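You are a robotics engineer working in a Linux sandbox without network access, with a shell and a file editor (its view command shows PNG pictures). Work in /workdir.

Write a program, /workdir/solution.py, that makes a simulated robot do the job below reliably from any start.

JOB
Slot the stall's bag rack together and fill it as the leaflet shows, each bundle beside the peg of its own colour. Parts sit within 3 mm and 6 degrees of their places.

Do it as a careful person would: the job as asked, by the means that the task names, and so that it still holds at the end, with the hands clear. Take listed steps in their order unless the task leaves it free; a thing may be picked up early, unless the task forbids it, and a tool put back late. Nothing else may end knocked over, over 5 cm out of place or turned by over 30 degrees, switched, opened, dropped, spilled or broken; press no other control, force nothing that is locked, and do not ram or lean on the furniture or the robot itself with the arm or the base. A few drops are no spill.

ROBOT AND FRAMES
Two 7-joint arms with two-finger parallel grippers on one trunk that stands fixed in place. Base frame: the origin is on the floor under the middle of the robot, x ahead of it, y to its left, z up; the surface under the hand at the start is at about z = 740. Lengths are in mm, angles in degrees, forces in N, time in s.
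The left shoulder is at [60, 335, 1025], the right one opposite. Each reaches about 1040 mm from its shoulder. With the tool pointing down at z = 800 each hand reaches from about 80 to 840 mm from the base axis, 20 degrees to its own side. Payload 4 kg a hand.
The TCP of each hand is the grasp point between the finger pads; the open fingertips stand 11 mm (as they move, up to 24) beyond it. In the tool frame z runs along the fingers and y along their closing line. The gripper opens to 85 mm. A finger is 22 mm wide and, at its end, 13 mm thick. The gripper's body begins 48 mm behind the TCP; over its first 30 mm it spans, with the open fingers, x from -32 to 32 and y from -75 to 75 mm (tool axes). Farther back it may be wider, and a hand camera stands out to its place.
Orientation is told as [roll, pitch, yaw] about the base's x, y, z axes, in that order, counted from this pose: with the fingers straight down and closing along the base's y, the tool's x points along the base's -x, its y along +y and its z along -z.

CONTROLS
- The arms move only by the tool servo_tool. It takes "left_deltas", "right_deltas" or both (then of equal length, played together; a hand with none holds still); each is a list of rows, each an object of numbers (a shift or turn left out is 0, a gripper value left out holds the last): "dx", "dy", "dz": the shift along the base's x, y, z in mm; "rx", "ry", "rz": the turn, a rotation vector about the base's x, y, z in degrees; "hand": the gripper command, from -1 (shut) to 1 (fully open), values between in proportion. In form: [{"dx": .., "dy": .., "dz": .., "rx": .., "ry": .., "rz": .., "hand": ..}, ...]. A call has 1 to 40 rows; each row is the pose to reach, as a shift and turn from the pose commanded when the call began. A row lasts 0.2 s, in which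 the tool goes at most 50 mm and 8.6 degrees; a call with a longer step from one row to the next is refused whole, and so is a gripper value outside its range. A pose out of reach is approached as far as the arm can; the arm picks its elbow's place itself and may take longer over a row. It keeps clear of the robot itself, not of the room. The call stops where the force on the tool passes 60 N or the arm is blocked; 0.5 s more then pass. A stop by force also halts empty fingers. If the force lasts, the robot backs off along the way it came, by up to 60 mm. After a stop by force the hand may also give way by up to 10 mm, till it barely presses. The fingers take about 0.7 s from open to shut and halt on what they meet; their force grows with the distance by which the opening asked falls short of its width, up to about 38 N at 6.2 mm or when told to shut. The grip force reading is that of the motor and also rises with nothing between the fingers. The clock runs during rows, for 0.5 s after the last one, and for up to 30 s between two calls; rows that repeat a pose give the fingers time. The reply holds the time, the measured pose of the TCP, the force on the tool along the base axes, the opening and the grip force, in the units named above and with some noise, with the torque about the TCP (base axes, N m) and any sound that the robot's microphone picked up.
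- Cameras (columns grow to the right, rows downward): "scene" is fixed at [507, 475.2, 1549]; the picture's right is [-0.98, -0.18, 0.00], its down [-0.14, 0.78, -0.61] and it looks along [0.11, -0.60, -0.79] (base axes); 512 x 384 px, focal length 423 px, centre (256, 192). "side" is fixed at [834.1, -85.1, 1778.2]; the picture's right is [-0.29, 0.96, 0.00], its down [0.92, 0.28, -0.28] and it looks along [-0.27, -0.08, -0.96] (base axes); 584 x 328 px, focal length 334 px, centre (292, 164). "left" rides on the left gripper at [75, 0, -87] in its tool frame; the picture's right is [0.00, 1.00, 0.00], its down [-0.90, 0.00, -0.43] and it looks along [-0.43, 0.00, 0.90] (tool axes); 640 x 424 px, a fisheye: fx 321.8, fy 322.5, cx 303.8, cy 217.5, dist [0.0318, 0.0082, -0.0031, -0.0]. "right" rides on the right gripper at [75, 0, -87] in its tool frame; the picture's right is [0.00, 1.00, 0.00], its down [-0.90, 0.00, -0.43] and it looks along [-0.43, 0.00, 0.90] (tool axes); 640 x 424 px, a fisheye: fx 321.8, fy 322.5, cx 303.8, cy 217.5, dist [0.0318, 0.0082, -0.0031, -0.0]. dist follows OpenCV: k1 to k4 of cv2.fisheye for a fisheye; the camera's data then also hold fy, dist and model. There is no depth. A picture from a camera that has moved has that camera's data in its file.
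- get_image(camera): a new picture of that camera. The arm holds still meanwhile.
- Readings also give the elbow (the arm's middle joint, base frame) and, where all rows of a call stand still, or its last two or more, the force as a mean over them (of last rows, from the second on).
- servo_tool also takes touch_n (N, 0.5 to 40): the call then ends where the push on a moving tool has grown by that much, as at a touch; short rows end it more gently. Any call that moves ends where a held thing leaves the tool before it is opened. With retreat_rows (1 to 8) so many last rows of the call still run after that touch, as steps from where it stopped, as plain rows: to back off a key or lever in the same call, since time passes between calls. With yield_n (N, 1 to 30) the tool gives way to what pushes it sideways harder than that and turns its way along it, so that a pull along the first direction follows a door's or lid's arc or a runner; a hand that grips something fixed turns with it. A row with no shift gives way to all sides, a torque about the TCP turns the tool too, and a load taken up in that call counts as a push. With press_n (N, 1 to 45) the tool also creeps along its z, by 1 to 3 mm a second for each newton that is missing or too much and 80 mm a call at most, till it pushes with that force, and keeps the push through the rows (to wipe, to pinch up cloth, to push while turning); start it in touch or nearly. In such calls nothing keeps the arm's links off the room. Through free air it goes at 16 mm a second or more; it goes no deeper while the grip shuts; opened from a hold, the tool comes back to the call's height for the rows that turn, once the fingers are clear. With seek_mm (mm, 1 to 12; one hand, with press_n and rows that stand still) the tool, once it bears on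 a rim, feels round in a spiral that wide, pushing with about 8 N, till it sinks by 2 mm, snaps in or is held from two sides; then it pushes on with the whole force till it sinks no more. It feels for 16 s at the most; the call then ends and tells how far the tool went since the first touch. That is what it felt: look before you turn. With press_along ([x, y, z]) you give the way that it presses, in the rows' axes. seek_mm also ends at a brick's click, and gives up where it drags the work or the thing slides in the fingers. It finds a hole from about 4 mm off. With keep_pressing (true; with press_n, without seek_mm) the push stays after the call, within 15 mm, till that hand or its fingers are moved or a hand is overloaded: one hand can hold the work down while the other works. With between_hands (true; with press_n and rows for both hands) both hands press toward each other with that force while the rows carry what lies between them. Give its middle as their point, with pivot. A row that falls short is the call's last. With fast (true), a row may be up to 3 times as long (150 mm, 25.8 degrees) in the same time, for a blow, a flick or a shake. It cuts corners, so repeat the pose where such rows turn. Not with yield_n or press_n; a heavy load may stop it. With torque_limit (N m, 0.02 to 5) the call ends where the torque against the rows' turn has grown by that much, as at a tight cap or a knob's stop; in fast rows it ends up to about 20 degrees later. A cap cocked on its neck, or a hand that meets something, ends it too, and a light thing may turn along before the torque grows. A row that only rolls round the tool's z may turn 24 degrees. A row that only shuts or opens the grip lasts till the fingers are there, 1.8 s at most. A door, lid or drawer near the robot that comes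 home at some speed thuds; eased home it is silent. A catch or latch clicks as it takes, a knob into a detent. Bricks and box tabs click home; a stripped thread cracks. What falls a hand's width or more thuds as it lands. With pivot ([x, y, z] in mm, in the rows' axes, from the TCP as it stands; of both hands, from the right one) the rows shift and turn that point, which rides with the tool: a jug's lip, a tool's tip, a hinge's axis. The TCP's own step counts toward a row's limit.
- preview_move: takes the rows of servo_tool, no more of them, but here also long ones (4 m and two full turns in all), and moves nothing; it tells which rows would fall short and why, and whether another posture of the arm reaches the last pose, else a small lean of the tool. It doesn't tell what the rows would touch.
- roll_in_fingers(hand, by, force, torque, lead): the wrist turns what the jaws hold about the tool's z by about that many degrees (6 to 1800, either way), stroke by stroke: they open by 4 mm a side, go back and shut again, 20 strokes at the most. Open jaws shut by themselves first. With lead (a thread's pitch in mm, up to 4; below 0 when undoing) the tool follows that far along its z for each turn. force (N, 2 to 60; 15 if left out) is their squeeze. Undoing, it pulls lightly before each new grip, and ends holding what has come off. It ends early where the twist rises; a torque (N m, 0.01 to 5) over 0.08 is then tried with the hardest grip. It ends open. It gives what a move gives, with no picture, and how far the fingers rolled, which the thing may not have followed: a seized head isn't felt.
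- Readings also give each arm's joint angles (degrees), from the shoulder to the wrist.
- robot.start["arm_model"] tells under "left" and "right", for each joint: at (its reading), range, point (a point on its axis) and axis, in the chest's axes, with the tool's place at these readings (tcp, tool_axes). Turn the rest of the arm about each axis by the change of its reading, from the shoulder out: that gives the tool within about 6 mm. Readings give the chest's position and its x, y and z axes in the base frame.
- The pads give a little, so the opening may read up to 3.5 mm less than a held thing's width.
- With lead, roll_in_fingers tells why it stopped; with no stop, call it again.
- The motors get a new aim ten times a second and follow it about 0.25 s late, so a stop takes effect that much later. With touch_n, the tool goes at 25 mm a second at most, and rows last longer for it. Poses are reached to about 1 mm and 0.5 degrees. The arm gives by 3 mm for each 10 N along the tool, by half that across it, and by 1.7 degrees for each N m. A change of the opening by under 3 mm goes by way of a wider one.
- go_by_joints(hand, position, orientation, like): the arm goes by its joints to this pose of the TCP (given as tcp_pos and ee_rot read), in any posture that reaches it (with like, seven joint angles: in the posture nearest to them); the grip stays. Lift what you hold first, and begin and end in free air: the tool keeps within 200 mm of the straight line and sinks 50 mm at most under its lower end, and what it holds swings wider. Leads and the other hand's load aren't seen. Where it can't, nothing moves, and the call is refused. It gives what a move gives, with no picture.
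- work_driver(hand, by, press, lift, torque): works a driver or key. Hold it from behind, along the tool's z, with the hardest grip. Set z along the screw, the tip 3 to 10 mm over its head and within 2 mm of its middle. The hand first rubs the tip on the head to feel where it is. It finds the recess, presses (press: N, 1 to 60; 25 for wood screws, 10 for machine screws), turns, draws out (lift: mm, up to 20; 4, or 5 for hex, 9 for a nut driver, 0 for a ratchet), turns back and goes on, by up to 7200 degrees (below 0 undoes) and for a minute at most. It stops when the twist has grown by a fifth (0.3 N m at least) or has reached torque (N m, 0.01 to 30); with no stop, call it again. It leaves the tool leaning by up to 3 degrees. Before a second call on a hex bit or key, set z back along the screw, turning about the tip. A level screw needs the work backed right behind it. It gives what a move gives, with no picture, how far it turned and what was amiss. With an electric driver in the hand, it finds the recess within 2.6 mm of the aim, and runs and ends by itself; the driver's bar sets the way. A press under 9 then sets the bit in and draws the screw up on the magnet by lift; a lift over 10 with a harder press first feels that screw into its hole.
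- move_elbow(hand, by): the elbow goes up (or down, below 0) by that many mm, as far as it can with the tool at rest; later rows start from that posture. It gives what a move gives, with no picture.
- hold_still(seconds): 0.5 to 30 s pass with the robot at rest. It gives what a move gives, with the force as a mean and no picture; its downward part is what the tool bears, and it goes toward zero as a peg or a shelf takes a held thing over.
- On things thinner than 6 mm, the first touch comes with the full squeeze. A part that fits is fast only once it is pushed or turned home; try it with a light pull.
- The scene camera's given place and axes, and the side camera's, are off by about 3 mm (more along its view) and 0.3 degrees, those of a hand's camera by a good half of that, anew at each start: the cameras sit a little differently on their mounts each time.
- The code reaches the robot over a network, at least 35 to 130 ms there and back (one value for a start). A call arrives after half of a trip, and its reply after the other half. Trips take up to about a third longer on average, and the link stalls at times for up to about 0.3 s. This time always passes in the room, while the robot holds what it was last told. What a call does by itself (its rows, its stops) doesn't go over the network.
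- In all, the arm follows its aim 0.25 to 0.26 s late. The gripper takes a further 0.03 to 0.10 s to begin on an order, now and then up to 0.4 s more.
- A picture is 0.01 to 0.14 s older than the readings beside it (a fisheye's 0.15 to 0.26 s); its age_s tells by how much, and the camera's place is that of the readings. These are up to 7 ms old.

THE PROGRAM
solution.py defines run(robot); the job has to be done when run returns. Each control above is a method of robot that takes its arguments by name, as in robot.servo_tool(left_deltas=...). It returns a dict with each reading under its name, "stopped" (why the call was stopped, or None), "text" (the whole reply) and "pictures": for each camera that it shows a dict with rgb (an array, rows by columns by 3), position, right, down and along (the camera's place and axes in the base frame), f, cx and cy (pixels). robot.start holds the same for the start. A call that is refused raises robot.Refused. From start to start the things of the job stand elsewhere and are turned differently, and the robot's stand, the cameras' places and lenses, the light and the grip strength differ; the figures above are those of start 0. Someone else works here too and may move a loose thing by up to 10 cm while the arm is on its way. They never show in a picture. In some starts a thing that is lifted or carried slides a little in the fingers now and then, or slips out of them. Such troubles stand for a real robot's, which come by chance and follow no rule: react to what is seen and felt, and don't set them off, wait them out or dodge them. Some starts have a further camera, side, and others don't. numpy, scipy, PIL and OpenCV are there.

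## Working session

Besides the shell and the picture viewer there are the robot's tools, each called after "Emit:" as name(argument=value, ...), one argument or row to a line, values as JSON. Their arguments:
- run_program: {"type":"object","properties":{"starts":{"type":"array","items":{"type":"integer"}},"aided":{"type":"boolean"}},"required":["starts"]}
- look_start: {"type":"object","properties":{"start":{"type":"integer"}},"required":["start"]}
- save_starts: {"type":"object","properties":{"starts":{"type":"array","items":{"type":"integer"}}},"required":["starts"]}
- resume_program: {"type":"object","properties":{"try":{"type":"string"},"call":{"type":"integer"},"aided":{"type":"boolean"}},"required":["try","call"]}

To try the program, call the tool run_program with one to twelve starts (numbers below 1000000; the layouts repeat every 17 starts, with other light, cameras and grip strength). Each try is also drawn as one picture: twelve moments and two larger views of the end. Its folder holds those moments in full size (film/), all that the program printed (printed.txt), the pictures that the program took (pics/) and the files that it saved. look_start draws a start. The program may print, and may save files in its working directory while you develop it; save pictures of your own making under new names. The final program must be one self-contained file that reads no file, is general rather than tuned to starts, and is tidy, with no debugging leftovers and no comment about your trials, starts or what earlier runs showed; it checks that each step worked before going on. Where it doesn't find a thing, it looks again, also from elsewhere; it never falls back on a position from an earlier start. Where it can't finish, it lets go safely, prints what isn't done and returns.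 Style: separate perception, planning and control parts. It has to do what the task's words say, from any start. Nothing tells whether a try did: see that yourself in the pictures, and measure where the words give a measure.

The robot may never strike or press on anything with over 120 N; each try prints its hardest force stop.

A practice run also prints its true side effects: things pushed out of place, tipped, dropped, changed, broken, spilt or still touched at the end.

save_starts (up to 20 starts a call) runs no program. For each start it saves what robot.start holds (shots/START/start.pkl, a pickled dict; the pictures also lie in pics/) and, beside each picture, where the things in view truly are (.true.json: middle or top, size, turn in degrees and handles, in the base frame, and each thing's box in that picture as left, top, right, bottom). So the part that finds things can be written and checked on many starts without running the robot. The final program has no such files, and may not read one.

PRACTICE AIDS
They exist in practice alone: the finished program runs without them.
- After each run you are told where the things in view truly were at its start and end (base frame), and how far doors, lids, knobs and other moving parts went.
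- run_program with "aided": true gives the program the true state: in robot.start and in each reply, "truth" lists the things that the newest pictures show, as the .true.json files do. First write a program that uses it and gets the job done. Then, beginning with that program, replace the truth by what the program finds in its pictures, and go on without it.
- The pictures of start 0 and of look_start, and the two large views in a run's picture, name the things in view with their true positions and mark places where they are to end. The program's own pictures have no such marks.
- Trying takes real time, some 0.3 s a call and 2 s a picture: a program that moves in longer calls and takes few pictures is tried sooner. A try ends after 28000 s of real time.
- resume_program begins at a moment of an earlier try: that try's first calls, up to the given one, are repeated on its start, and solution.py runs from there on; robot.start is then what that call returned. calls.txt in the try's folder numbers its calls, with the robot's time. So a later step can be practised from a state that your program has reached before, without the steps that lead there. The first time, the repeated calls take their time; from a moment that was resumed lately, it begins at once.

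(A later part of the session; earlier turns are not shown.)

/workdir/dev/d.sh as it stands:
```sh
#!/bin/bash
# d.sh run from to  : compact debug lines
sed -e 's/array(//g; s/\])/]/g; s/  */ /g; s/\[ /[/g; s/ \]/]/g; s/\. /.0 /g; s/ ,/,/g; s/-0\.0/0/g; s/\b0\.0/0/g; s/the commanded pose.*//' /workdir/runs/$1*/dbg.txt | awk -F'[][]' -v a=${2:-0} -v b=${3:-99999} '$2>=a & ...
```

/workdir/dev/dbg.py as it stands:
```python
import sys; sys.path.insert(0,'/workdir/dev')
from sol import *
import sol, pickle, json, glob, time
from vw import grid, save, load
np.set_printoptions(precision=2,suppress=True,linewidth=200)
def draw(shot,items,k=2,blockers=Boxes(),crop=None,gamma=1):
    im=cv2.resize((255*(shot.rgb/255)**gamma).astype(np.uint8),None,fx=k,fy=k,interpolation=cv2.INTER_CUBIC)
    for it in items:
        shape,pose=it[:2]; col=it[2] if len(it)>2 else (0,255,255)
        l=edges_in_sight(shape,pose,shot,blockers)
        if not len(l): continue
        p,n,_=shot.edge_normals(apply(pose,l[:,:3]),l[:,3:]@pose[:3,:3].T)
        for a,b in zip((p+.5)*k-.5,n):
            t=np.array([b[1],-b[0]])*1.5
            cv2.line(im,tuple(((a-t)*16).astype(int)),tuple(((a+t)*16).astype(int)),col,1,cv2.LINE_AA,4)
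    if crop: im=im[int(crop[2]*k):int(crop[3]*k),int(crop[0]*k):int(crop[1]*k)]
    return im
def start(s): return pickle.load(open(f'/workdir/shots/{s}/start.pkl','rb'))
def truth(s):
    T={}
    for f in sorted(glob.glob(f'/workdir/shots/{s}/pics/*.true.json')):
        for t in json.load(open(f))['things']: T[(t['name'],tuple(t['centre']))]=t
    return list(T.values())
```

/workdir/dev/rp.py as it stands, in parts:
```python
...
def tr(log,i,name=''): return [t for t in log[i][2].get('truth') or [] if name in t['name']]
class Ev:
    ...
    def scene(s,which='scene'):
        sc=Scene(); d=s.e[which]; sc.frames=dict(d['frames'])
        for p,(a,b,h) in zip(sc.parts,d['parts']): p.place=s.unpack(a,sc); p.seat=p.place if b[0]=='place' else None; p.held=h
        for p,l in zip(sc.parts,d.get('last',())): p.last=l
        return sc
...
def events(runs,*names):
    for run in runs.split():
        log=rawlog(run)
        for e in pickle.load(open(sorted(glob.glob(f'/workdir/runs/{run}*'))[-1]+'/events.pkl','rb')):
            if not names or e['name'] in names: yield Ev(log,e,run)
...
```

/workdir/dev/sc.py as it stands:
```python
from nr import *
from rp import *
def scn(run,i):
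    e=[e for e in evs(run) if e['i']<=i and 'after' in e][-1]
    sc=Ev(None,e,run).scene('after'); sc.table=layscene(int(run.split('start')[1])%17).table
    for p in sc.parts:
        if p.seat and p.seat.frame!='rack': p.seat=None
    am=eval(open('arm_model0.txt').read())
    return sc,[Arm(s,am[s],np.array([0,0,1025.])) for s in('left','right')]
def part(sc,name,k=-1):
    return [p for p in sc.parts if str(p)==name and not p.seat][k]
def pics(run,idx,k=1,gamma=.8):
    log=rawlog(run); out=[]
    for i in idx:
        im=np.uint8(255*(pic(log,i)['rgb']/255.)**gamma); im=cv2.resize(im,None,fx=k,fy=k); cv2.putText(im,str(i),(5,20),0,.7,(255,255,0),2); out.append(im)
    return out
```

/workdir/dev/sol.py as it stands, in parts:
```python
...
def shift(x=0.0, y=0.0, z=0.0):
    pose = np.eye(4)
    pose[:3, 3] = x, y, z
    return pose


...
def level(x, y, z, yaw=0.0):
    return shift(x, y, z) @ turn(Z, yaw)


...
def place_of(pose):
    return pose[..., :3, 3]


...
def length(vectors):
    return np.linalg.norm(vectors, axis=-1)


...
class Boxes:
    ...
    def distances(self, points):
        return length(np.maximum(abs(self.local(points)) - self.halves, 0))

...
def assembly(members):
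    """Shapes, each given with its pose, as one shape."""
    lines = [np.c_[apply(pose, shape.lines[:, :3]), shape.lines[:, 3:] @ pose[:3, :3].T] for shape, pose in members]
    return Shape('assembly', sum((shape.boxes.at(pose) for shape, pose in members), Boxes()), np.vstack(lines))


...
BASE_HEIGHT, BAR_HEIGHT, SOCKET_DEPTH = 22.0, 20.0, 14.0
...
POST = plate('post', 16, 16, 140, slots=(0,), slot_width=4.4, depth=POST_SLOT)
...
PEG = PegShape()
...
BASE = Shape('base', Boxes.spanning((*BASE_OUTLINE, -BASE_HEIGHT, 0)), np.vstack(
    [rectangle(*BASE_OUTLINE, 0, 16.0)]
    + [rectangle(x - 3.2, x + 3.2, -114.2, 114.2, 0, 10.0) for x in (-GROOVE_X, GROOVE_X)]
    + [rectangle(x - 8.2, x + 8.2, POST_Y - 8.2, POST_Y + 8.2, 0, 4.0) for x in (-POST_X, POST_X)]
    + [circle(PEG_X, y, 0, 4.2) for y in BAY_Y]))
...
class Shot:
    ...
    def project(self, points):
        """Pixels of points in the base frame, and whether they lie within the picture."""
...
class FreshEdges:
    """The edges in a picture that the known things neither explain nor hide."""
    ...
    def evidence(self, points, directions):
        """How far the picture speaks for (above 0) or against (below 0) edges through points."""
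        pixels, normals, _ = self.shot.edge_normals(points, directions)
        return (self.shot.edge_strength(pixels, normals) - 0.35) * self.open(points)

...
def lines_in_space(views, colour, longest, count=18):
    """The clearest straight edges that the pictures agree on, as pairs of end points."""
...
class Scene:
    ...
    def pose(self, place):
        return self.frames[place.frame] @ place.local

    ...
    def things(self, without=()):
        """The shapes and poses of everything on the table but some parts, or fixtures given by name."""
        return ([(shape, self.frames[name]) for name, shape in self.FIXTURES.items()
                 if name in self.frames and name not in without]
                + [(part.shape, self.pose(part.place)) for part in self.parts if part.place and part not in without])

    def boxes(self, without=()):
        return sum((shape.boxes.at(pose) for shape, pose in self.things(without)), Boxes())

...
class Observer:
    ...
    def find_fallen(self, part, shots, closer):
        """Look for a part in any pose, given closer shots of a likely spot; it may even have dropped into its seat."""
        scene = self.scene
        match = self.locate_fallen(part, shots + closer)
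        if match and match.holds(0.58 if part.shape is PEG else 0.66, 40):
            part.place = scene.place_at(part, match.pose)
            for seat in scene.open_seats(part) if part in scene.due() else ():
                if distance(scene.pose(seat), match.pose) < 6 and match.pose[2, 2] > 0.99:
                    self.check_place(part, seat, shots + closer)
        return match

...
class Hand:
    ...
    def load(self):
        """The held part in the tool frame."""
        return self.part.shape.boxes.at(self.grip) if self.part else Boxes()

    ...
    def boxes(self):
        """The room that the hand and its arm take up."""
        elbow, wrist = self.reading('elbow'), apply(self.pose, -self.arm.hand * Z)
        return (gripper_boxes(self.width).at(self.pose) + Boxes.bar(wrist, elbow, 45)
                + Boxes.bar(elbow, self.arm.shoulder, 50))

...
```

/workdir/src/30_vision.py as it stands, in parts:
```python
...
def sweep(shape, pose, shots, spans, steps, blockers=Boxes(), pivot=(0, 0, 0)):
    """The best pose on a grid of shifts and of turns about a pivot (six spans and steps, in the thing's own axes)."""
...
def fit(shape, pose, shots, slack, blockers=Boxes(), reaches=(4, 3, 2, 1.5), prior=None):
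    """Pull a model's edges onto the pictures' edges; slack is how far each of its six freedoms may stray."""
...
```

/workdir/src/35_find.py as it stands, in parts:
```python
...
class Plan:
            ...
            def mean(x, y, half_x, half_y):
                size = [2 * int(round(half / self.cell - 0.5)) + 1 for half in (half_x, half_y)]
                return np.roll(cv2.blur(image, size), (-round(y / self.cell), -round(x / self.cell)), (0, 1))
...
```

View /workdir/v/a.png

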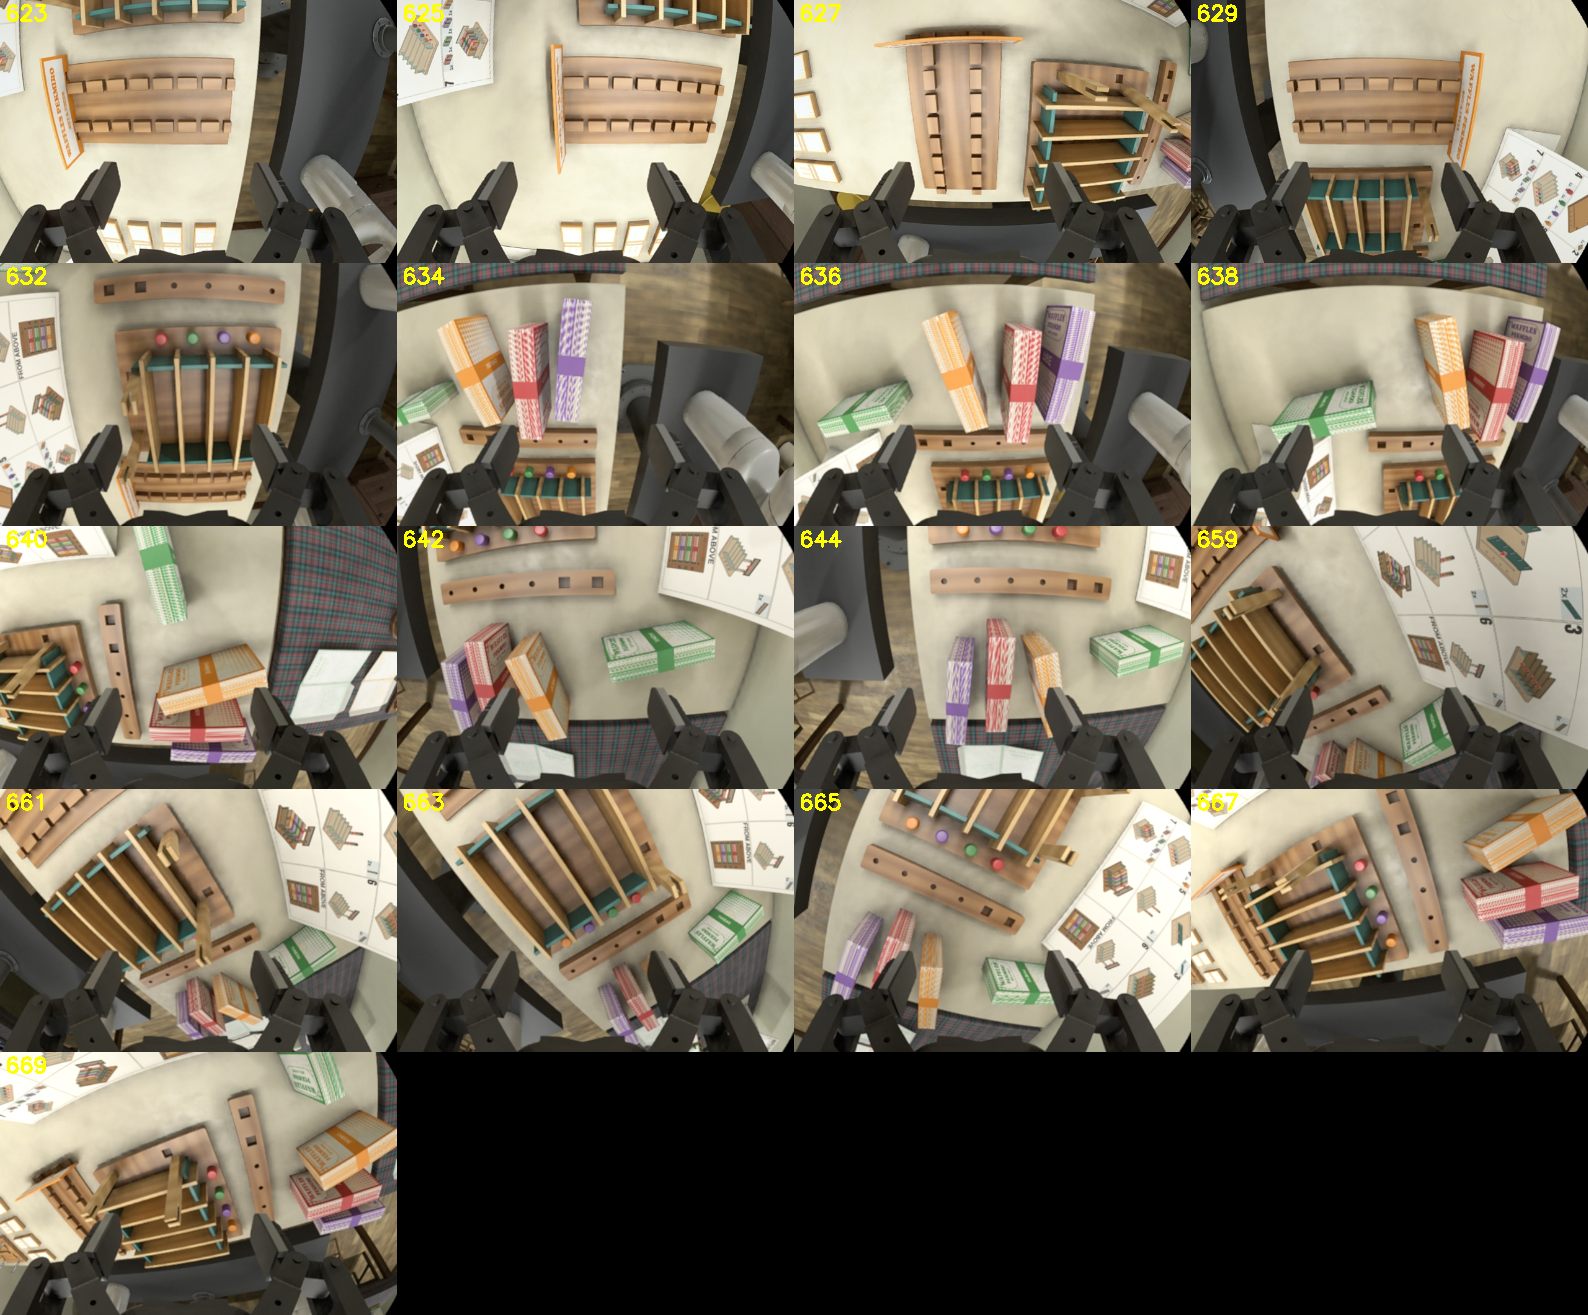

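```bash
cd /workdir/dev; cat > /tmp/a.py <<'EOF'
import sys; sys.path.insert(0,'/workdir/dev')
from sc import *
import dbg
np.set_printoptions(precision=1,suppress=True,linewidth=200)
e=[e for e in events('019_start97','find_fallen') if e.i==669][0]
sc,ob,(p,shots,closer)=e.load()
known=assembly([*sc.things([p]),(BASE,shift(z=-BASE_HEIGHT)@sc.frames['rack'])])
views=[FreshEdges(s,known) for s in shots+closer]
L=lines_in_space(views,'wood',140)
for l in L: print(l[0],l[1])
true=level(520,-136,832,91)
m=fit(POST,sweep(POST,true,shots+closer,(4,4,0,0,0,9),(1,1,1,1,1,3),known.boxes),shots+closer,np.full(6,3.),known.boxes); print(m.support,m.count,place_of(m.pose),m.pose[2])
import time; t=time.time()
g=np.stack(np.meshgrid(np.arange(-130,131,1.5)+545,np.arange(-130,131,1.5)-122,np.arange(780,881,20.)),-1)
ev=sum(v.evidence(g,np.broadcast_to(Z,g.shape)).sum(-1) for v in views); print(time.time()-t)
pk=(ev==ndimage.maximum_filter(ev,7)); o=np.argsort(-ev[pk])[:8]
for a,b in zip(g[pk][o,0],ev[pk][o]): print(a,round(b,1))
f=level(705,-170,756,np.degrees(np.arctan2(-.67,-.75)))
fm=e.scene('after'); pose=fm.pose(part(fm,'post').place)
ims=[dbg.draw(s,[(POST,pose,(0,255,255))],k=1) for s in closer[:4]]
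cv2.imwrite('../v/a.png',np.vstack([np.hstack(ims[:2]),np.hstack(ims[2:])])[...,::-1])
EOF
OMP_NUM_THREADS=1 python3 /tmp/a.py; sed -n 1,75p ../src/30_vision.py
```

```text
[ 248.7 -321.1  740.5] [ 248.4 -183.1  740. ]
[ 686.7 -239.1  753.2] [ 721.4 -242.2  814.6]
[ 692.6 -179.7  755.6] [ 687.2 -237.2  756. ]
[ 728.4 -181.4  816.2] [ 692.8 -178.2  754.5]
[ 721.2 -241.1  814.1] [ 726.3 -181.1  814.9]
[ 475.7 -425.   843.7] [ 457.2 -365.1  843.7]
[ 465.2 -427.7  843.8] [ 447.4 -370.   843.6]
[ 465.7 -358.1  844.5] [ 485.4 -421.6  844.8]
[ 595.2 -294.4  749.3] [ 447.4 -293.3  748.4]
[ 701.5 -182.3  773.2] [ 698.3 -225.1  772.6]
[ 479.1 -143.   771.1] [473.8  -1.1 769.5]
[ 470.  -426.6  843.7] [ 448.9 -360.1  843.3]
[292.2  93.9 737.9] [371.3  93.9 737.9]
[702.4 -75.7 757.4] [ 712.2 -112.2  781.6]
[424.5   0.7 769.5] [ 426.8 -142.   770.9]
[ 475.8 -135.3  776.5] [473.1   8.2 770.1]
[ 533.  -124.5  777.1] [520.    6.9 762.5]
[701.3 -76.9 757.7] [715.3 -37.1 776.3]
0.3284789644012945 618 [ 518.4 -137.7  832.7] [ -0.   -0.    1.  832.7]
2.4340665340423584
[551.5 -13.5 780. ] 5.5
[ 506.5 -144.   780. ] 4.6
[538.    7.5 780. ] 3.4
[526.  -10.5 780. ] 2.8
[571.  -6. 780.] 2.7
[569.5   4.5 780. ] 2.7
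[554.5   1.5 780. ] 2.5
[ 523.  -124.5  780. ] 1.9

# ======================================================================================================
# Perception: pictures and model fitting
# ======================================================================================================

def sample(image, pixels):
    """Bilinear look-up at any array of (column, row) pairs."""
    flat = pixels.reshape(-1, 2).astype(np.float32)
    padded = np.pad(flat, ((0, -len(flat) % 1024 + 1024), (0, 0))).reshape(-1, 1024, 2)
    values = cv2.remap(image, padded, None, cv2.INTER_LINEAR, borderMode=cv2.BORDER_REPLICATE)
    return values.reshape(-1, *image.shape[2:])[:len(flat)].reshape(pixels.shape[:-1] + image.shape[2:])


def tones_of(rgb):
    """Log red over green, log blue over green and log brightness, each counted from the table's."""
    logs = np.log(cv2.GaussianBlur(rgb, (0, 0), 0.7) + 8)
    tones = np.dstack([logs[..., 0] - logs[..., 1], logs[..., 2] - logs[..., 1], logs.max(2)])
    few, table = tones[::4, ::4].reshape(-1, 3), np.array([0.08, -0.17, 5.15])
    for reach in (0.16, 0.09):
        near = (length(few[:, :2] - table[:2]) < reach) & (abs(few[:, 2] - table[2]) < 0.45)
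        if near.mean() > 0.04:
            table = np.median(few[near], 0)
    tones[..., 2] += 0.2 * ramp(rgb.max(2), 245, 253)                  # clipped pixels are brighter than they read
    return (tones - table).astype(np.float32)


def ramp(values, zero, one):
    return np.clip((values - zero) / (one - zero), 0, 1).astype(np.float32)


def paint_in(tones, colour, faint=False):
    """How likely tones are to show a paint; faint also accepts it mixed with white."""
    hue, least, gloss = PAINTS[colour]
    off_hue = abs(wrap(np.degrees(np.arctan2(tones[..., 1], tones[..., 0])) - hue))
    saturation = length(tones[..., :2])
    vivid = ramp(saturation + gloss * tones[..., 2], least - 0.07, least + 0.07)
    if faint:
        vivid = ramp(saturation, 0.07, 0.15) * ramp(tones[..., 2], -0.15, 0.05)
    return ramp(off_hue, 32, 22) * vivid * ramp(tones[..., 2], -1.6, -1.3)


class Shot:
    """One picture, with its camera and the parts of the robot that stand in its way."""

    def __init__(self, picture, robot_boxes=Boxes(), pose=None):
        self.rgb = np.asarray(picture['rgb'], np.uint8)
        self.focal = np.array([picture['f'], picture.get('fy', picture['f'])], float)
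        self.centre = np.array([picture['cx'], picture['cy']], float)
        self.fisheye = np.array(picture['dist'], float) if picture.get('model') == 'fisheye' else None
        if pose is None:
            axes = np.stack([picture['right'], picture['down'], picture['along']], 1)
            pose = shift(*picture['position']) @ turn(Rotation.from_matrix(axes).as_rotvec(degrees=True))
        self.pose = pose
        apart = robot_boxes.distances(self.eye[None])[0] > 12
        self.robot_boxes = Boxes(robot_boxes.poses[apart], robot_boxes.halves[apart])
        tone = cv2.GaussianBlur(np.log(np.float32(self.rgb) + 40), (0, 0), 0.6)
        tone += 1.5 * (tone - tone.mean(2, keepdims=True))             # wood differs from wood more in hue than in light
        gx, gy = (cv2.Sobel(tone, cv2.CV_32F, dx, 1 - dx, scale=0.125) for dx in (1, 0))
        self.gradient = [np.int16(np.clip(g, -3, 3) * 1e4) for g in (gx, gy)]
        self.tensor = np.dstack([(gx * gx).sum(2), (gx * gy).sum(2), (gy * gy).sum(2)])
        self.tones = tones_of(np.float32(self.rgb))

    @property
    def eye(self):
        return place_of(self.pose)

    def moved(self, by):
        shot = copy.copy(self)
        shot.pose, shot.robot_boxes = by @ self.pose, self.robot_boxes.at(by)
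        return shot

    def project(self, points):
        """Pixels of points in the base frame, and whether they lie within the picture."""
        local = (points - self.eye) @ self.pose[:3, :3]
        across, depth = length(local[..., :2]), local[..., 2]
```

View /workdir/v/a.png

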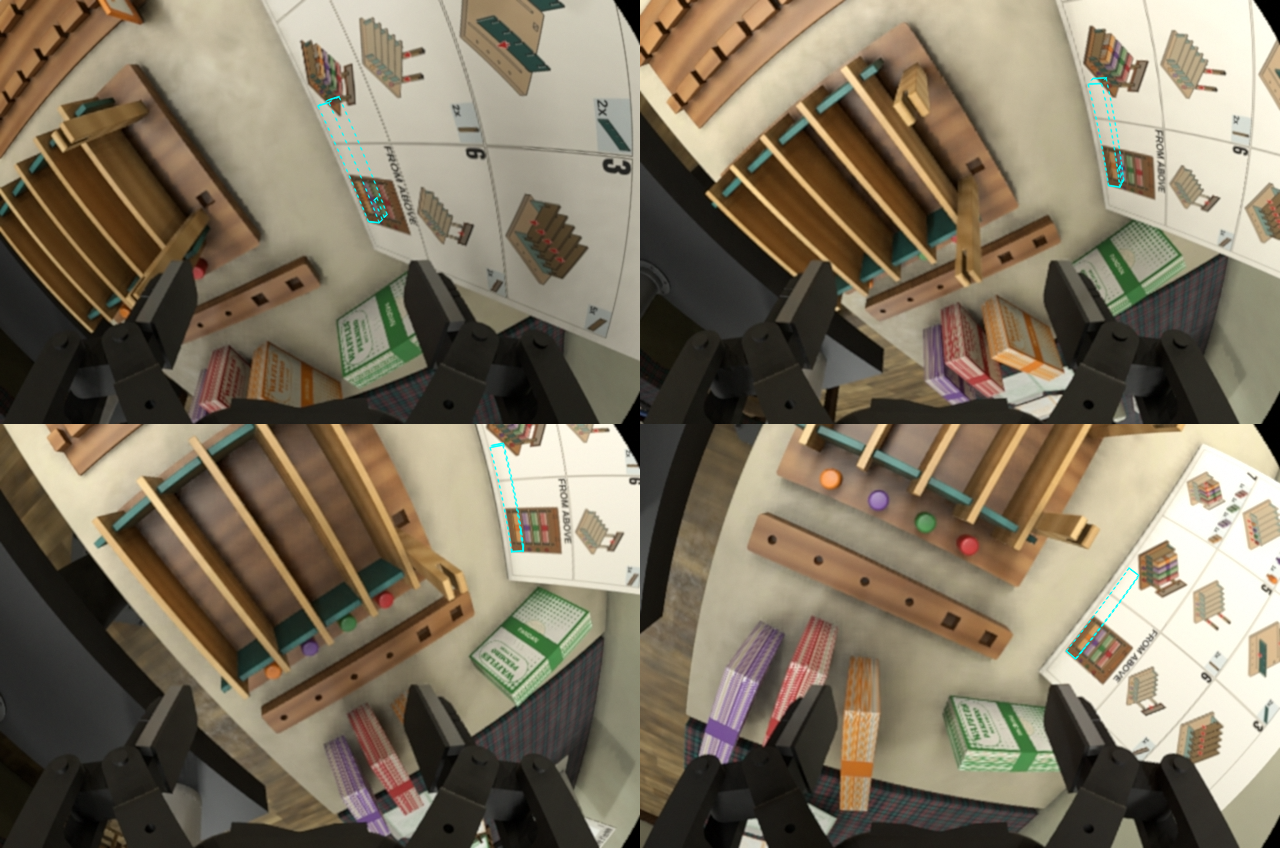

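```bash
cd /workdir/dev; cat > /tmp/a.py <<'EOF'
import sys; sys.path.insert(0,'/workdir/dev')
from sc import *
import dbg
np.set_printoptions(precision=1,suppress=True,linewidth=200)
e=[e for e in events('019_start97','find_fallen') if e.i==669][0]
print(tr(e.log,669,'post'))
sc,ob,(p,shots,closer)=e.load()
known=assembly([*sc.things([p]),(BASE,shift(z=-BASE_HEIGHT)@sc.frames['rack'])])
views=[FreshEdges(s,known) for s in shots+closer]
L=lines_in_space(views,'wood',140,60)
for l in L: print(l[0],l[1],known.boxes.distances(np.linspace(l[0],l[1],3)).min(1), '<<<<' if length(l.mean(0)[:2]-(520,-136))<30 else '')
print(sc.frames['leaflet'])
EOF
OMP_NUM_THREADS=1 python3 /tmp/a.py; grep -n "def find_leaflet" -A25 ../src/35_find.py
```

```text
[{'name': 'sign post', 'centre': [542.0, -4.0, 818.0], 'size': [16.0, 16.0, 140.0], 'yaw': -88.0, 'tilt': 0, 'foot_top_z': [748.0, 888.0]}, {'name': 'sign post', 'centre': [520.0, -136.0, 832.0], 'size': [16.0, 16.0, 140.0], 'yaw': 91.0, 'tilt': 8, 'foot_top_z': [762.0, 903.0]}]
[ 248.7 -321.1  740.5] [ 248.4 -183.1  740. ] [52.  40.8 42.8] 
[ 686.7 -239.1  753.2] [ 721.4 -242.2  814.6] [0.  0.5 1.1] 
[ 692.6 -179.7  755.6] [ 687.2 -237.2  756. ] [0.1 0.6 1.1] 
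[ 728.4 -181.4  816.2] [ 692.8 -178.2  754.5] [0. 0. 0.] 
[ 721.2 -241.1  814.1] [ 726.3 -181.1  814.9] [1.  1.1 1.2] 
[ 475.7 -425.   843.7] [ 457.2 -365.1  843.7] [0. 0. 0.] 
[ 465.2 -427.7  843.8] [ 447.4 -370.   843.6] [0. 0. 0.] 
[ 465.7 -358.1  844.5] [ 485.4 -421.6  844.8] [0.6 0.8 0.9] 
[ 595.2 -294.4  749.3] [ 447.4 -293.3  748.4] [5.3 4.9 4.5] 
[ 701.5 -182.3  773.2] [ 698.3 -225.1  772.6] [1.3 1.  0.8] 
[ 479.1 -143.   771.1] [473.8  -1.1 769.5] [7.5 8.  7.1] 
[ 470.  -426.6  843.7] [ 448.9 -360.1  843.3] [0.  0.  2.8] 
[292.2  93.9 737.9] [371.3  93.9 737.9] [2.2 2.2 2.1] 
[702.4 -75.7 757.4] [ 712.2 -112.2  781.6] [0.  0.5 1.2] 
[424.5   0.7 769.5] [ 426.8 -142.   770.9] [7.2 7.9 7.9] 
[ 475.8 -135.3  776.5] [473.1   8.2 770.1] [ 9.2 10.4  7.8] 
[ 533.  -124.5  777.1] [520.    6.9 762.5] [14.8  7.5  0.1] 
[701.3 -76.9 757.7] [715.3 -37.1 776.3] [0.8 0.9 0.9] 
[ 572.4 -199.5  754.4] [568.5 -60.2 755.6] [2.4 3.  3.5] 
[ 711.2 -227.4  789.2] [ 712.5 -185.   791.5] [0.  0.  0.9] 
[ 599.7 -299.1  756.4] [ 600.8 -249.4  764. ] [10.3  3.1  5.9] 
[ 475.5 -357.6  738. ] [ 476.7 -358.7  841.8] [3.1 1.8 2.5] 
[ 708.8 -186.5  784.7] [ 705.4 -226.4  784.5] [0.5 0.6 0.7] 
[517.5 -12.2 763.2] [ 533.6 -131.   784.7] [ 0.8 11.6 18. ] 
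[ 448.5 -360.6  841.4] [ 450.9 -363.8  749.7] [2.4 0.6 0. ] 
[ 522.5 -510.2  841.3] [ 503.3 -447.6  840.6] [1.6 1.7 1.7] 
[470.3  -1.7 772. ] [ 473.7 -145.3  760.9] [8.5 4.1 0. ] 
[ 535.6 -127.3  788.5] [520.3  13.6 762.3] [21.2 13.1  0. ] 
[ 456.3 -361.9  749.4] [ 455.1 -359.7  837.3] [0.  0.1 1.3] 
[ 425.7 -144.8  786.2] [421.6   4.4 788.2] [6.8 7.4 8. ] 
[468.9  14.5 787. ] [ 473.3 -132.9  789. ] [5.8 7.3 6.8] 
[616.7  98.2 753.9] [612.1 247.  759.2] [13.4 14.  15.5] 
[442.9 480.1 747.9] [443.  622.5 748.6] [225.2 296.4 367.6] 
[ 427.3 -157.1  842.4] [424.1 -20.1 842.8] [17.9 18.5 19.1] 
[ 377.3 -148.6  765.5] [372.2  -2.8 762.6] [3.2 1.8 0.3] 
[525.1  -7.6 781.8] [ 527.7 -126.4  782. ] [ 9.9 14.2 13.3] 
[ 600.7 -219.4  758.9] [ 603.2 -293.2  755.3] [29.9  4.6  7.2] 
[ 519.5 -502.1  754.1] [ 518.3 -507.2  835.4] [0.7 0.  0. ] 
[ 423.8 -134.7  791.6] [419.2  13.6 787.1] [5.3 5.6 4.9] 
[ 686.  -229.9  764. ] [ 717.3 -231.7  820.8] [6.6 7.5 8.4] 
[ 414.4 -431.1  841.4] [ 412.2 -494.5  840.8] [2.2 1.6 1.1] 
[ 479.5 -376.5  755.9] [ 479.3 -375.6  823.7] [0. 0. 0.] 
[460.6 -86.2 839.4] [ 460.6 -168.9  825.3] [13.1  6.   1.3] 
[537.8  90.9 808.9] [417.2  88.4 810.6] [54.6 54.  51.9] 
[ 715.8 -231.6  804.4] [ 700.1 -226.8  773.6] [1.4 0.6 0. ] 
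[472.2 487.4 756.9] [521.6 491.6 753.1] [232.8 233.6 227. ] 
[473.9 486.7 742.2] [523.2 484.9 743. ] [231.8 229.4 220.1] 
[ 385.2 -106.8  864.8] [380.9  13.1 862.6] [41.5 40.5 39.5] 
[590.1  94.1 801.2] [590.2 210.7 801.7] [1.9 1.9 1.8] 
[ 309.2 -528.1  848.1] [ 309.2 -462.   841.4] [4.3 1.7 5.1] 
[528.1 475.7 747.5] [525.6 621.3 739.6] [209.8 280.5 352.2] 
[ 411.1 -114.5  831.8] [ 412.2 -169.6  829.3] [5.6 4.4 3.4] 
[ 461.4 -438.7  841.3] [ 440.7 -374.2  842.2] [1.7 2.1 2.5] 
[529.  480.6 743.6] [532.3 592.1 751.8] [214.2 267.9 322.3] 
[472.6 491.5 755.8] [470.3 569.4 750. ] [236.9 275.7 314.6] 
[372.2  17.4 888.1] [376.5 -65.6 890.2] [62.2 63.4 64.5] 
[525.2 476.5 754.2] [523.5 614.2 753.8] [211.6 278.1 345.6] 
[606.4  70.6 755. ] [614.4 139.2 737.2] [13.6  3.6  7.2] 
[397.2 451.4 771.6] [450.4 454.8 768.4] [198.3 199.8 201.3] 
[ 511.8 -144.7  835.8] [ 506.3 -145.6  882.4] [ 9.5 32.8 56.2] <<<<
[[  0.9   0.1   0.5 696.7]
 [ -0.1   1.   -0.1 -66.7]
 [ -0.5   0.    0.9 746.9]
 [  0.    0.    0.    1. ]]
115:def find_leaflet(shots, rack):
116-    """The leaflet's board, as a tall white sheet behind the base."""
117-    x, y, _ = place_of(rack)
118-    grid = np.array(list(itertools.product(np.arange(130, 400, 12), np.arange(-380, 380, 15), np.arange(-30, 31, 5))))
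119-    poses = np.tile(shift(x, y, TABLE + 4), (len(grid), 1, 1))
120-    poses[:, :2, 3] += grid[:, :2]
121-    poses[:, :3, :3] = Rotation.from_euler('ZY', np.c_[grid[:, 2], np.full(len(grid), LEAFLET_LEAN)], True).as_matrix()
122-    rim = LEAFLET.lines[::3]
123-    outward = np.cross(rim[:, 3:], X)
124-    scores = 0.0
125-    for shot in shots:
126-        paper = shot.tones[..., 2] + 2 * shot.tones[..., 1] - 2 * length(shot.tones[..., :2] - (0, 0.1))
127-        paper = cv2.GaussianBlur(cv2.morphologyEx(paper, cv2.MORPH_CLOSE, np.ones((5, 5), np.uint8)), (0, 0), 1.5)
128-        (inner, seen), (outer, _) = (shot.project(apply(poses, rim[:, :3] + k * outward)) for k in (-12, 12))
129-        scores = scores + (np.clip(sample(paper, inner) - sample(paper, outer), -0.25, 0.25) * seen).mean(1)
130-    pose = sweep(LEAFLET, poses[np.argmax(scores)], shots, (9, 12, 0, 0, 0, 3), (3, 3, 1, 1, 1, 1))
131-    return best_of([fit(LEAFLET, pose, shots, np.array([10, 10, 5, 1, 2, 3]))], 0.45, 40)
132-
133-
134-def find_upright_bundle(colour, shots, area, blockers):
135-    """A bundle that stands on its long edge, from the band across its tinted top."""
136-    def score(band, tint):
137-        return (band(0, 0, 14, 16) - 0.25 * (band(-21, 0, 4, 15) + band(21, 0, 4, 15))
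138-                + np.minimum(tint(-49, 0, 32, 15), tint(49, 0, 32, 15))
139-                - 0.25 * (tint(0, -25, 80, 4) + tint(0, 25, 80, 4)) - 0.1 * (tint(-89, 0, 4, 15) + tint(89, 0, 4, 15)))
140-
```

```bash
cd /workdir/dev; W=200 ./d.sh 019_start101 455 600 | grep -v "confirm .* bundle\|confirm sign\|confirm post" | sed 's/stopped in row.*//' | head -70;  W=200 ./d.sh 019_start101 815 | head -30
```

```text
[458] register [(0.86, 188, [1.1, 0.8, -0.4, 0.]), (0.77, 422, [2.1, 0.7, -2.6, -0.3])]
[458] verify orange peg 0.98 50 [-0.1 -0.2 -1.1 -0.1 0.1 -0.]
[458] MOVE purple peg right pick ('rack', [122.0, -24.0, 10.0], 0) pad [0 0 5.] [-0.2 0 -1.] 10 t 1021.0
[460] confirm purple peg (0.8, 20, [1.2, -0.7, 0, 0, 0, 0.])
[463] confirm purple peg (0.68, 22, [-0.4, 0.5, 0, 0, 0, 0.])
[466] width 18.6
[473] register [(0.84, 346, [-0.8, -1.2, 0, 0.]), (0.8, 504, [1.6, -1.7, -1.9, -0.2])]
[473] in hand purple peg 55 (0.18, [-0.1, 0, -0.]) (0.43, [-3.5, 3.3, 7.]) SLID
[473] change [-1.1 -1.2 2.5 0 -7.0 -0.]
[476] register [(0.84, 327, [-0.2, -0.3, 0.6, -0.2]), (0.79, 504, [2.4, -0.5, -1.8, -0.3])]
[476] in hand purple peg 57 (0.42, [0, 0.1, -0.]) (0.44, [-1.7, 2.5, -5.7]) 
[476] change [0.3 -0.6 -0.5 0 0 0.2]
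[479] register [(0.82, 266, [0.6, 0.6, 0.2, -0.1]), (0.81, 504, [2.6, -0.1, -2.3, -0.1])]
[479] in hand purple peg 37 (0.38, [0.1, 0.1, -0.]) (0.45, [-3.7, 5.7, -7.5]) 
[479] change [-0.6 0.5 -0.2 0 0 0.1]
[481] servo right [0.3 -0.8 -14.1 0 -0.4 0.2] [-0.8 -1.2 0.9] 
[481] short 2.1 [-0.8 -0.4 2.1]
[483] register [(0.74, 198, [-0.8, -0.3, 0.3, 0.2]), (0.8, 504, [2.0, -0.7, -2.4, -0.])]
[483] in hand purple peg 10 (0.5, [0., 0., 0.]) (0.5, [0.7, -1.0, 2.]) 
[483] home False [1.3 -0.9 1.7 0 -0.4 -0.3]
[484] servo right [0.8 0.2 -14.8 0 0.3 -0.] [-0.7 -0.1 1.5] 
[488] register [(0.8, 294, [0.4, 0.4, 0, -0.1]), (0.8, 504, [2.7, -0.5, -2.7, -0.2])]
[488] verify purple peg 0.91 93 [4.0 2.3 0.9 0.2 -0.1 0.]
[488] OFF purple peg [4.0 2.3 0.9 0.2 -0.1 0.]
[488] Setback: the purple peg does not sit right
[488] MOVE purple peg right pick ('rack', [122.0, -24.0, 10.0], 0) pad [0 0 5.] [0.2 0 -1.] 12 t 1073.3
[491] confirm purple peg (0.7, 37, [0.3, 1.0, 0, 0, 0, 0.])
[494] confirm purple peg (0.59, 39, [1.1, 0.1, 0, 0, 0, 0.])
[497] width 18.6
[503] register [(0.83, 253, [0.6, 0.1, -1.5, 0.1]), (0.8, 503, [2.1, -1.0, -2.9, -0.2])]
[503] in hand purple peg 54 (0.24, [-0.3, -0.5, -0.]) (0.38, [1.3, -1.9, -1.6]) 
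[503] change [0.9 -0.3 1.4 0 0 -0.1]
[506] register [(0.86, 163, [-0.1, 0.1, 0.2, 0.]), (0.82, 504, [1.5, -1.2, -1.8, -0.2])]
[506] in hand purple peg 33 (0.42, [-0.2, -0.3, -0.]) (0.39, [2.3, -2.2, 7.9]) 
[506] change [-0.4 -0.1 -0.4 0 0 -0.]
[508] servo right [-2.8 -0.2 -13.3 0 0.2 0.2] [-0.3 0 0.6] 
[508] short 1.6 [0.2 0.5 1.6]
[510] register [(0.85, 98, [-0.8, 0.8, 0, -0.2]), (0.81, 504, [1.7, -1.2, -1.9, -0.2])]
[510] in hand purple peg 22 (0.59, [0, -0.1, -0.]) (0.5, [0.2, -0.3, -7.6]) 
[510] home True [-0.4 0.2 1.4 0 0.2 0.]
[511] servo right [-2.7 -0.3 -14.8 0 0 -0.1] [0.3 0.4 1.1] 
[515] register [(0.87, 205, [0.8, -1.3, -0.7, 0.1]), (0.82, 504, [2.5, -2.0, -1.9, -0.])]
[515] verify purple peg 0.64 39 [2.4 0 0.4 0.4 0.2 -0.]
[515] MOVE green peg right pick None pad [-3.0 -1.0 -4.] [1.0 0 -0.] 110 t 1115.4
[518] confirm green peg (0.8, 45, [0.1, 0.5, 0.4, -1.2, 0, -0.])
[521] sounded [-0.3 0.5 5.5 0 0 0.1] 2.6
[523] width 24.5
[527] servo right [-0.5 -0.6 -14.7 0.1 -0.1 0.1] [-0.8 -0.4 -0.1] 
[529] Setback: the green peg had to be laid down
[553] missing [] ['table', 'rack', 'leaflet', 'bar', 'stand']
[553] MOVE green peg right pick None pad [2.0 0 5.] [-1.0 0 -0.] 11 t 1204.4
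[555] confirm green peg (0.82, 50, [0.2, 0.6, -0.9, 2.9, 0, 0.])
[558] servo right [-0.9 -0.5 -3.4 0 -0.1 -0.1] [0.1 0.1 0.2] 
[558] sounded [-0.6 -1.2 0.7 0 -0.2 -0.2] 0.9
[560] width 18.9
[565] MOVE green peg left pick offer None pad [-3.0 0 -27.] [0.9 0 0.5] 55 t 1254.8
[572] in hand green peg 72 (0.62, [0.1, -0.1, 0.]) (0.65, [-0.3, -0.3, -2.5]) 
[575] taken 8.0 [0.5 -0.3 -1.5 -0.3 0.1 -0.] [-1.0 -2.1 2.2]
[581] MOVE green peg right pick offer ('rack', [122.0, 24.0, 10.0], 0) pad [0 0 5.] [-0.2 0 -1.] 28 t 1290.7
[586] in hand green peg 38 (0.55, [0.4, 0, -0.]) (0.65, [1.9, -0.3, 3.9]) 
[589] taken 18.9 [1.1 -0.6 0.2 -0.2 0.1 -0.3] [0.1 -1.5 0.2]
[597] register [(0.82, 359, [0.4, -1.0, 1.1, 0.1]), (0.87, 346, [2.1, -1.0, -0.7, -0.3])]
[597] in hand green peg 51 (0.69, [1.0, 0, -0.1]) (0.76, [0.2, 1.6, -3.2]) 
[597] change [0.8 -0.8 -1.0 0 0.1 -0.1]
[600] register [(0.78, 280, [0.3, 0.4, 0.7, -0.2]), (0.87, 347, [1.5, 0.2, -1.5, -0.5])]
[600] in hand green peg 31 (0.84, [0.1, 0, -0.]) (0.84, [0, 0.2, -0.9]) 
[600] change [-0.2 0.1 -0.8 0 0 0.2]
[818] register [(0.81, 185, [-0.4, -0.9, 0.7, 0.]), (0.72, 191, [0.3, -1.8, 0, -0.2])]
[818] in hand orange bundle 109 (0.73, [0, 0.6, 0.]) (0.72, [0.2, 0.8, -0.2]) 
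[818] home True [0.4 0.1 -0.6 0.2 0.1 0.1]
[822] register [(0.85, 308, [0, 0.3, -1.1, 0.]), (0.72, 191, [0.5, -0.7, -0.3, -0.2])]
[822] verify orange bundle 0.7 169 [0.8 -2.0 -2.7 -1.7 0.1 -0.2]
[828] verify red peg 0.94 77 [-0.8 0 0.1 -0.3 0.2 0.]
[828] verify green peg 1.0 38 [0.1 0.5 -1.2 -0.1 -0.1 -0.]
[828] verify purple peg 0.85 194 [1.4 -0.3 0.1 1.2 -1.6 0.]
[828] verify orange peg 0.98 46 [-1.2 -0.1 -0.8 -0.3 0.2 -0.]
[828] verify post 0.79 109 [0.3 -0.1 -0.9 -0.1 -0.2 -0.3]
[828] verify post 0.77 96 [0 -0.1 -0.7 -0.3 0.2 0.4]
[828] verify sign 0.88 293 [-0.7 0.1 0.1 0.4 0.1 0.1]
[828] verify red bundle 0.72 209 [-2.0 0.9 -0.4 -0.2 0.9 0.2]
[828] verify green bundle 0.91 201 [1.2 0.9 0.4 -1.2 0 -0.8]
[828] verify purple bundle 0.93 188 [1.4 -1.3 0.2 -0.9 -0.2 0.]
[828] verify orange bundle 0.84 171 [0.2 0 0.3 -1.1 -0.5 -0.]
[830] Done: the rack is built and filled.
[830] real 2205 cpu 351 calls 831
```

```bash
cd /workdir/dev; W=200 ./d.sh 019_start101 20 115 | grep -v "confirm .* bundle\|confirm sign\|confirm post\|register" | sed 's/stopped in row.*//' | head -50; cat > /tmp/a.py <<'EOF'
import sys; sys.path.insert(0,'/workdir/dev')
from sc import *
import dbg
ims=[]
for e in events('019_start101','confirm','check_place','in_hand'):
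    if str(e.part())=='purple peg' and e.i in (range(60,112)) or e.i in(460,463,488,515,828) and str(e.part())=='purple peg':
        sc,ob,a=e.load(); shots=[x for x in a if isinstance(x,list)][0]
        af=e.scene('after'); q=[p for p in af.parts if str(p)=='purple peg'][0]
        pose=af.pose(q.place) if q.place else a[1]@a[2]
        print(e.i,e.name,[(t['centre'],t['tilt']) for t in tr(e.log,e.i,'purple marker')],place_of(pose).round(),pose[:3,2].round(2))
        for s in shots[:3]:
            u,v=s.project(place_of(pose))[0]; u=np.clip(u,50,590); v=np.clip(v,50,374)
            im=dbg.draw(s,[(PEG,pose,(0,255,255))],k=2,crop=(u-50,u+50,v-50,v+50)); im=cv2.resize(im,(200,200)); cv2.putText(im,f'{e.i} {e.name[:5]}',(3,15),0,.5,(255,255,0),1); ims.append(im)
ims+= [ims[0]*0]*(-len(ims)%7)
cv2.imwrite('../v/a.png',np.vstack([np.hstack(ims[i:i+7]) for i in range(0,len(ims),7)])[...,::-1])
EOF
OMP_NUM_THREADS=1 python3 /tmp/a.py
```

```text
[23] missing [] ['table', 'rack', 'leaflet', 'bar', 'stand']
[23] MOVE red bundle right pick ('table', [610.0, -480.0, 792.0], 0) pad [0 0 38.] [0 0 -1.] 6 t 50.3
[29] width 33.7
[30] PLAN 0 [('peg', 1, 0.6)]
[35] in hand red bundle 152 (0.54, [-0.1, 0.5, 0.]) (0.74, [-0.5, -3.8, 0.1]) SLID
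[35] change [-0.4 -0.2 -3.8 -0.1 -0.1 0.]
[38] in hand red bundle 156 (0.62, [0.1, 1.4, -0.1]) (0.67, [2.0, 2.0, 0.1]) 
[38] change [0 -0.2 1.4 0 0.1 0.]
[40] servo right [-1.7 0.1 -10.0 0.3 0.1 0.1] [-1.1 0.4 -3.1] 
[40] short -2.0 [-1.7 0 -2.]
[42] in hand red bundle 157 (0.61, [-0.5, 0, -0.1]) (0.68, [-1.7, -0.2, -0.3]) 
[42] home True [1.2 -0.2 -2.0 -0.1 -0.1 -0.1]
[46] verify red bundle 0.65 197 [1.0 -0.2 -2.2 0.8 0.1 -0.1]
[46] MOVE orange bundle right pick ('table', [590.0, -350.0, 792.0], 0) pad [0 0 32.] [0 0 -1.] 0 t 123.9
[52] width 34.3
[58] in hand orange bundle 157 (0.69, [0.5, -0.4, 0.3]) (0.68, [0, -0.5, 0.8]) 
[58] change [0.7 0.1 -0.4 0.1 -0.3 -0.1]
[61] in hand orange bundle 156 (0.78, [-0.2, 0.1, 0.2]) (0.77, [-0.6, 0, 0.6]) 
[61] change [-0.1 0 0.1 0.1 -0.2 0.]
[63] servo right [-0.5 0.1 -11.7 -0.2 0.1 0.1] [0.2 0.5 -2.2] 
[63] short -0.3 [-0.2 0.4 -0.3]
[65] in hand orange bundle 156 (0.67, [-0.1, 0, 0.2]) (0.68, [-0.6, 0, 0.6]) 
[65] home True [0.2 0.3 -0.3 0.1 0.3 0.]
[69] verify orange bundle 0.72 203 [-1.4 -0.1 -0.5 0.1 1.5 -0.3]
[69] MOVE purple peg right pick ('bar', [-78.0, 0, 10.0], 0) pad [5.0 0 6.] [0 0 -1.] 5 t 171.6
[71] confirm purple peg (0.9, 84, [5.0, 0.9, 3.8, 2.5, 0.5, 0.])
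[71] Setback: the purple peg has moved
[71] MOVE purple peg right pick ('bar', [26.0, 0, 10.0], 0) pad [4.0 0 4.] [-0.1 0 -1.] 9 t 177.1
[73] confirm purple peg (0.88, 91, [2.7, -1.1, 4.9, -1.2, 0.7, 0.])
[76] confirm purple peg (0.69, 29, [0.3, 1.7, -4.8, 4.4, 0.1, 0.])
[79] width 18.5
[86] in hand purple peg 42 (0.31, [0, 0.1, 0.]) (0.43, [2.4, -8.9, -10.]) 
[86] change [0.7 0.3 -0.8 0 0 0.]
[89] in hand purple peg 47 (0.32, [-0.2, -0.1, 0.]) (0.47, [3.1, -10.1, -8.4]) 
[89] change [-0.1 0.6 -0.3 0 0 -0.1]
[91] servo right [2.9 0.3 -20.5 0.2 0 0.1] [-0.5 -1.1 -0.4] 
[91] short 8.6 [0.6 -1.1 8.6]
[92] sought 7.7 [0.5 -1.0 7.7]
[93] servo right [-3.9 1.6 4.2 0 -0.7 -1.] [0.9 -0.4 0.9] 
[96] in hand purple peg 43 (02, [0., -0., -0.]) (0.47, [0.2, -5.7, -2.1]) SLID
[96] change [0.5 -1.4 -7.0 0 2.1 0.3]
[99] in hand purple peg 56 (0.46, [-0.2, 0.3, 0.]) (0.5, [-0.7, 1.4, -2.2]) 
[99] change [-0.2 0.8 0.1 0 0 -0.1]
[101] servo right [0.3 -0.2 -13.1 -0.1 0.1 -0.1] [-0.3 0.4 0.1] 
[101] short 1.0 [-0.8 1.0 1.]
[103] in hand purple peg 42 (0.5, [0.1, 0.1, 0.]) (0.64, [3.3, -4.8, 1.]) 
[103] home True [0.5 -0.6 1.6 0.1 0.1 -0.]
[104] servo right [1.9 0 -14.7 0 0 0.] [0.7 -0.1 0.4] 
[108] verify purple peg 0.88 189 [-4.0 0.1 -2.1 1.5 0.7 0.]
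[108] MOVE orange peg right pick None pad [-3.0 0 -4.] [1.0 0 -0.] 111 t 254.1
71 confirm [([462.0, -261.0, 750.0], 90)] [ 462. -264.  752.] [ 0.   -0.77  0.64]
73 confirm [([462.0, -261.0, 750.0], 90)] [ 461. -270.  753.] [ 0.03 -0.78  0.63]
76 confirm [([462.0, -261.0, 750.0], 90)] [ 463. -266.  750.] [-0.05 -0.78  0.63]
86 in_hand [([468.0, -219.0, 829.0], 40)] [ 469. -220.  833.] [ 0. -0.  1.]
89 in_hand [([468.0, -218.0, 795.0], 39)] [ 469. -220.  799.] [-0. -0.  1.]
96 in_hand [([465.0, -219.0, 793.0], 49)] [ 468. -220.  799.] [0. 0. 1.]
99 in_hand [([468.0, -219.0, 802.0], 48)] [ 470. -220.  801.] [ 0. -0.  1.]
103 in_hand [([467.0, -218.0, 774.0], 47)] [ 469. -219.  773.] [-0.  0.  1.]
108 check_place [([469.0, -219.0, 768.0], 80)] [ 469. -220.  771.] [0. 0. 1.]
460 confirm [([469.0, -219.0, 768.0], 80)] [ 472. -222.  769.] [-0. -0.  1.]
463 confirm [([469.0, -219.0, 768.0], 80)] [ 472. -222.  769.] [-0. -0.  1.]
488 check_place [([396.0, -154.0, 771.0], 90)] [ 395. -148.  774.] [-0.  0.  1.]
515 check_place [([393.0, -148.0, 771.0], 90)] [ 393. -144.  771.] [0. 0. 1.]
828 check_place [([393.0, -148.0, 771.0], 90)] [ 393. -144.  771.] [0. 0. 1.]
```

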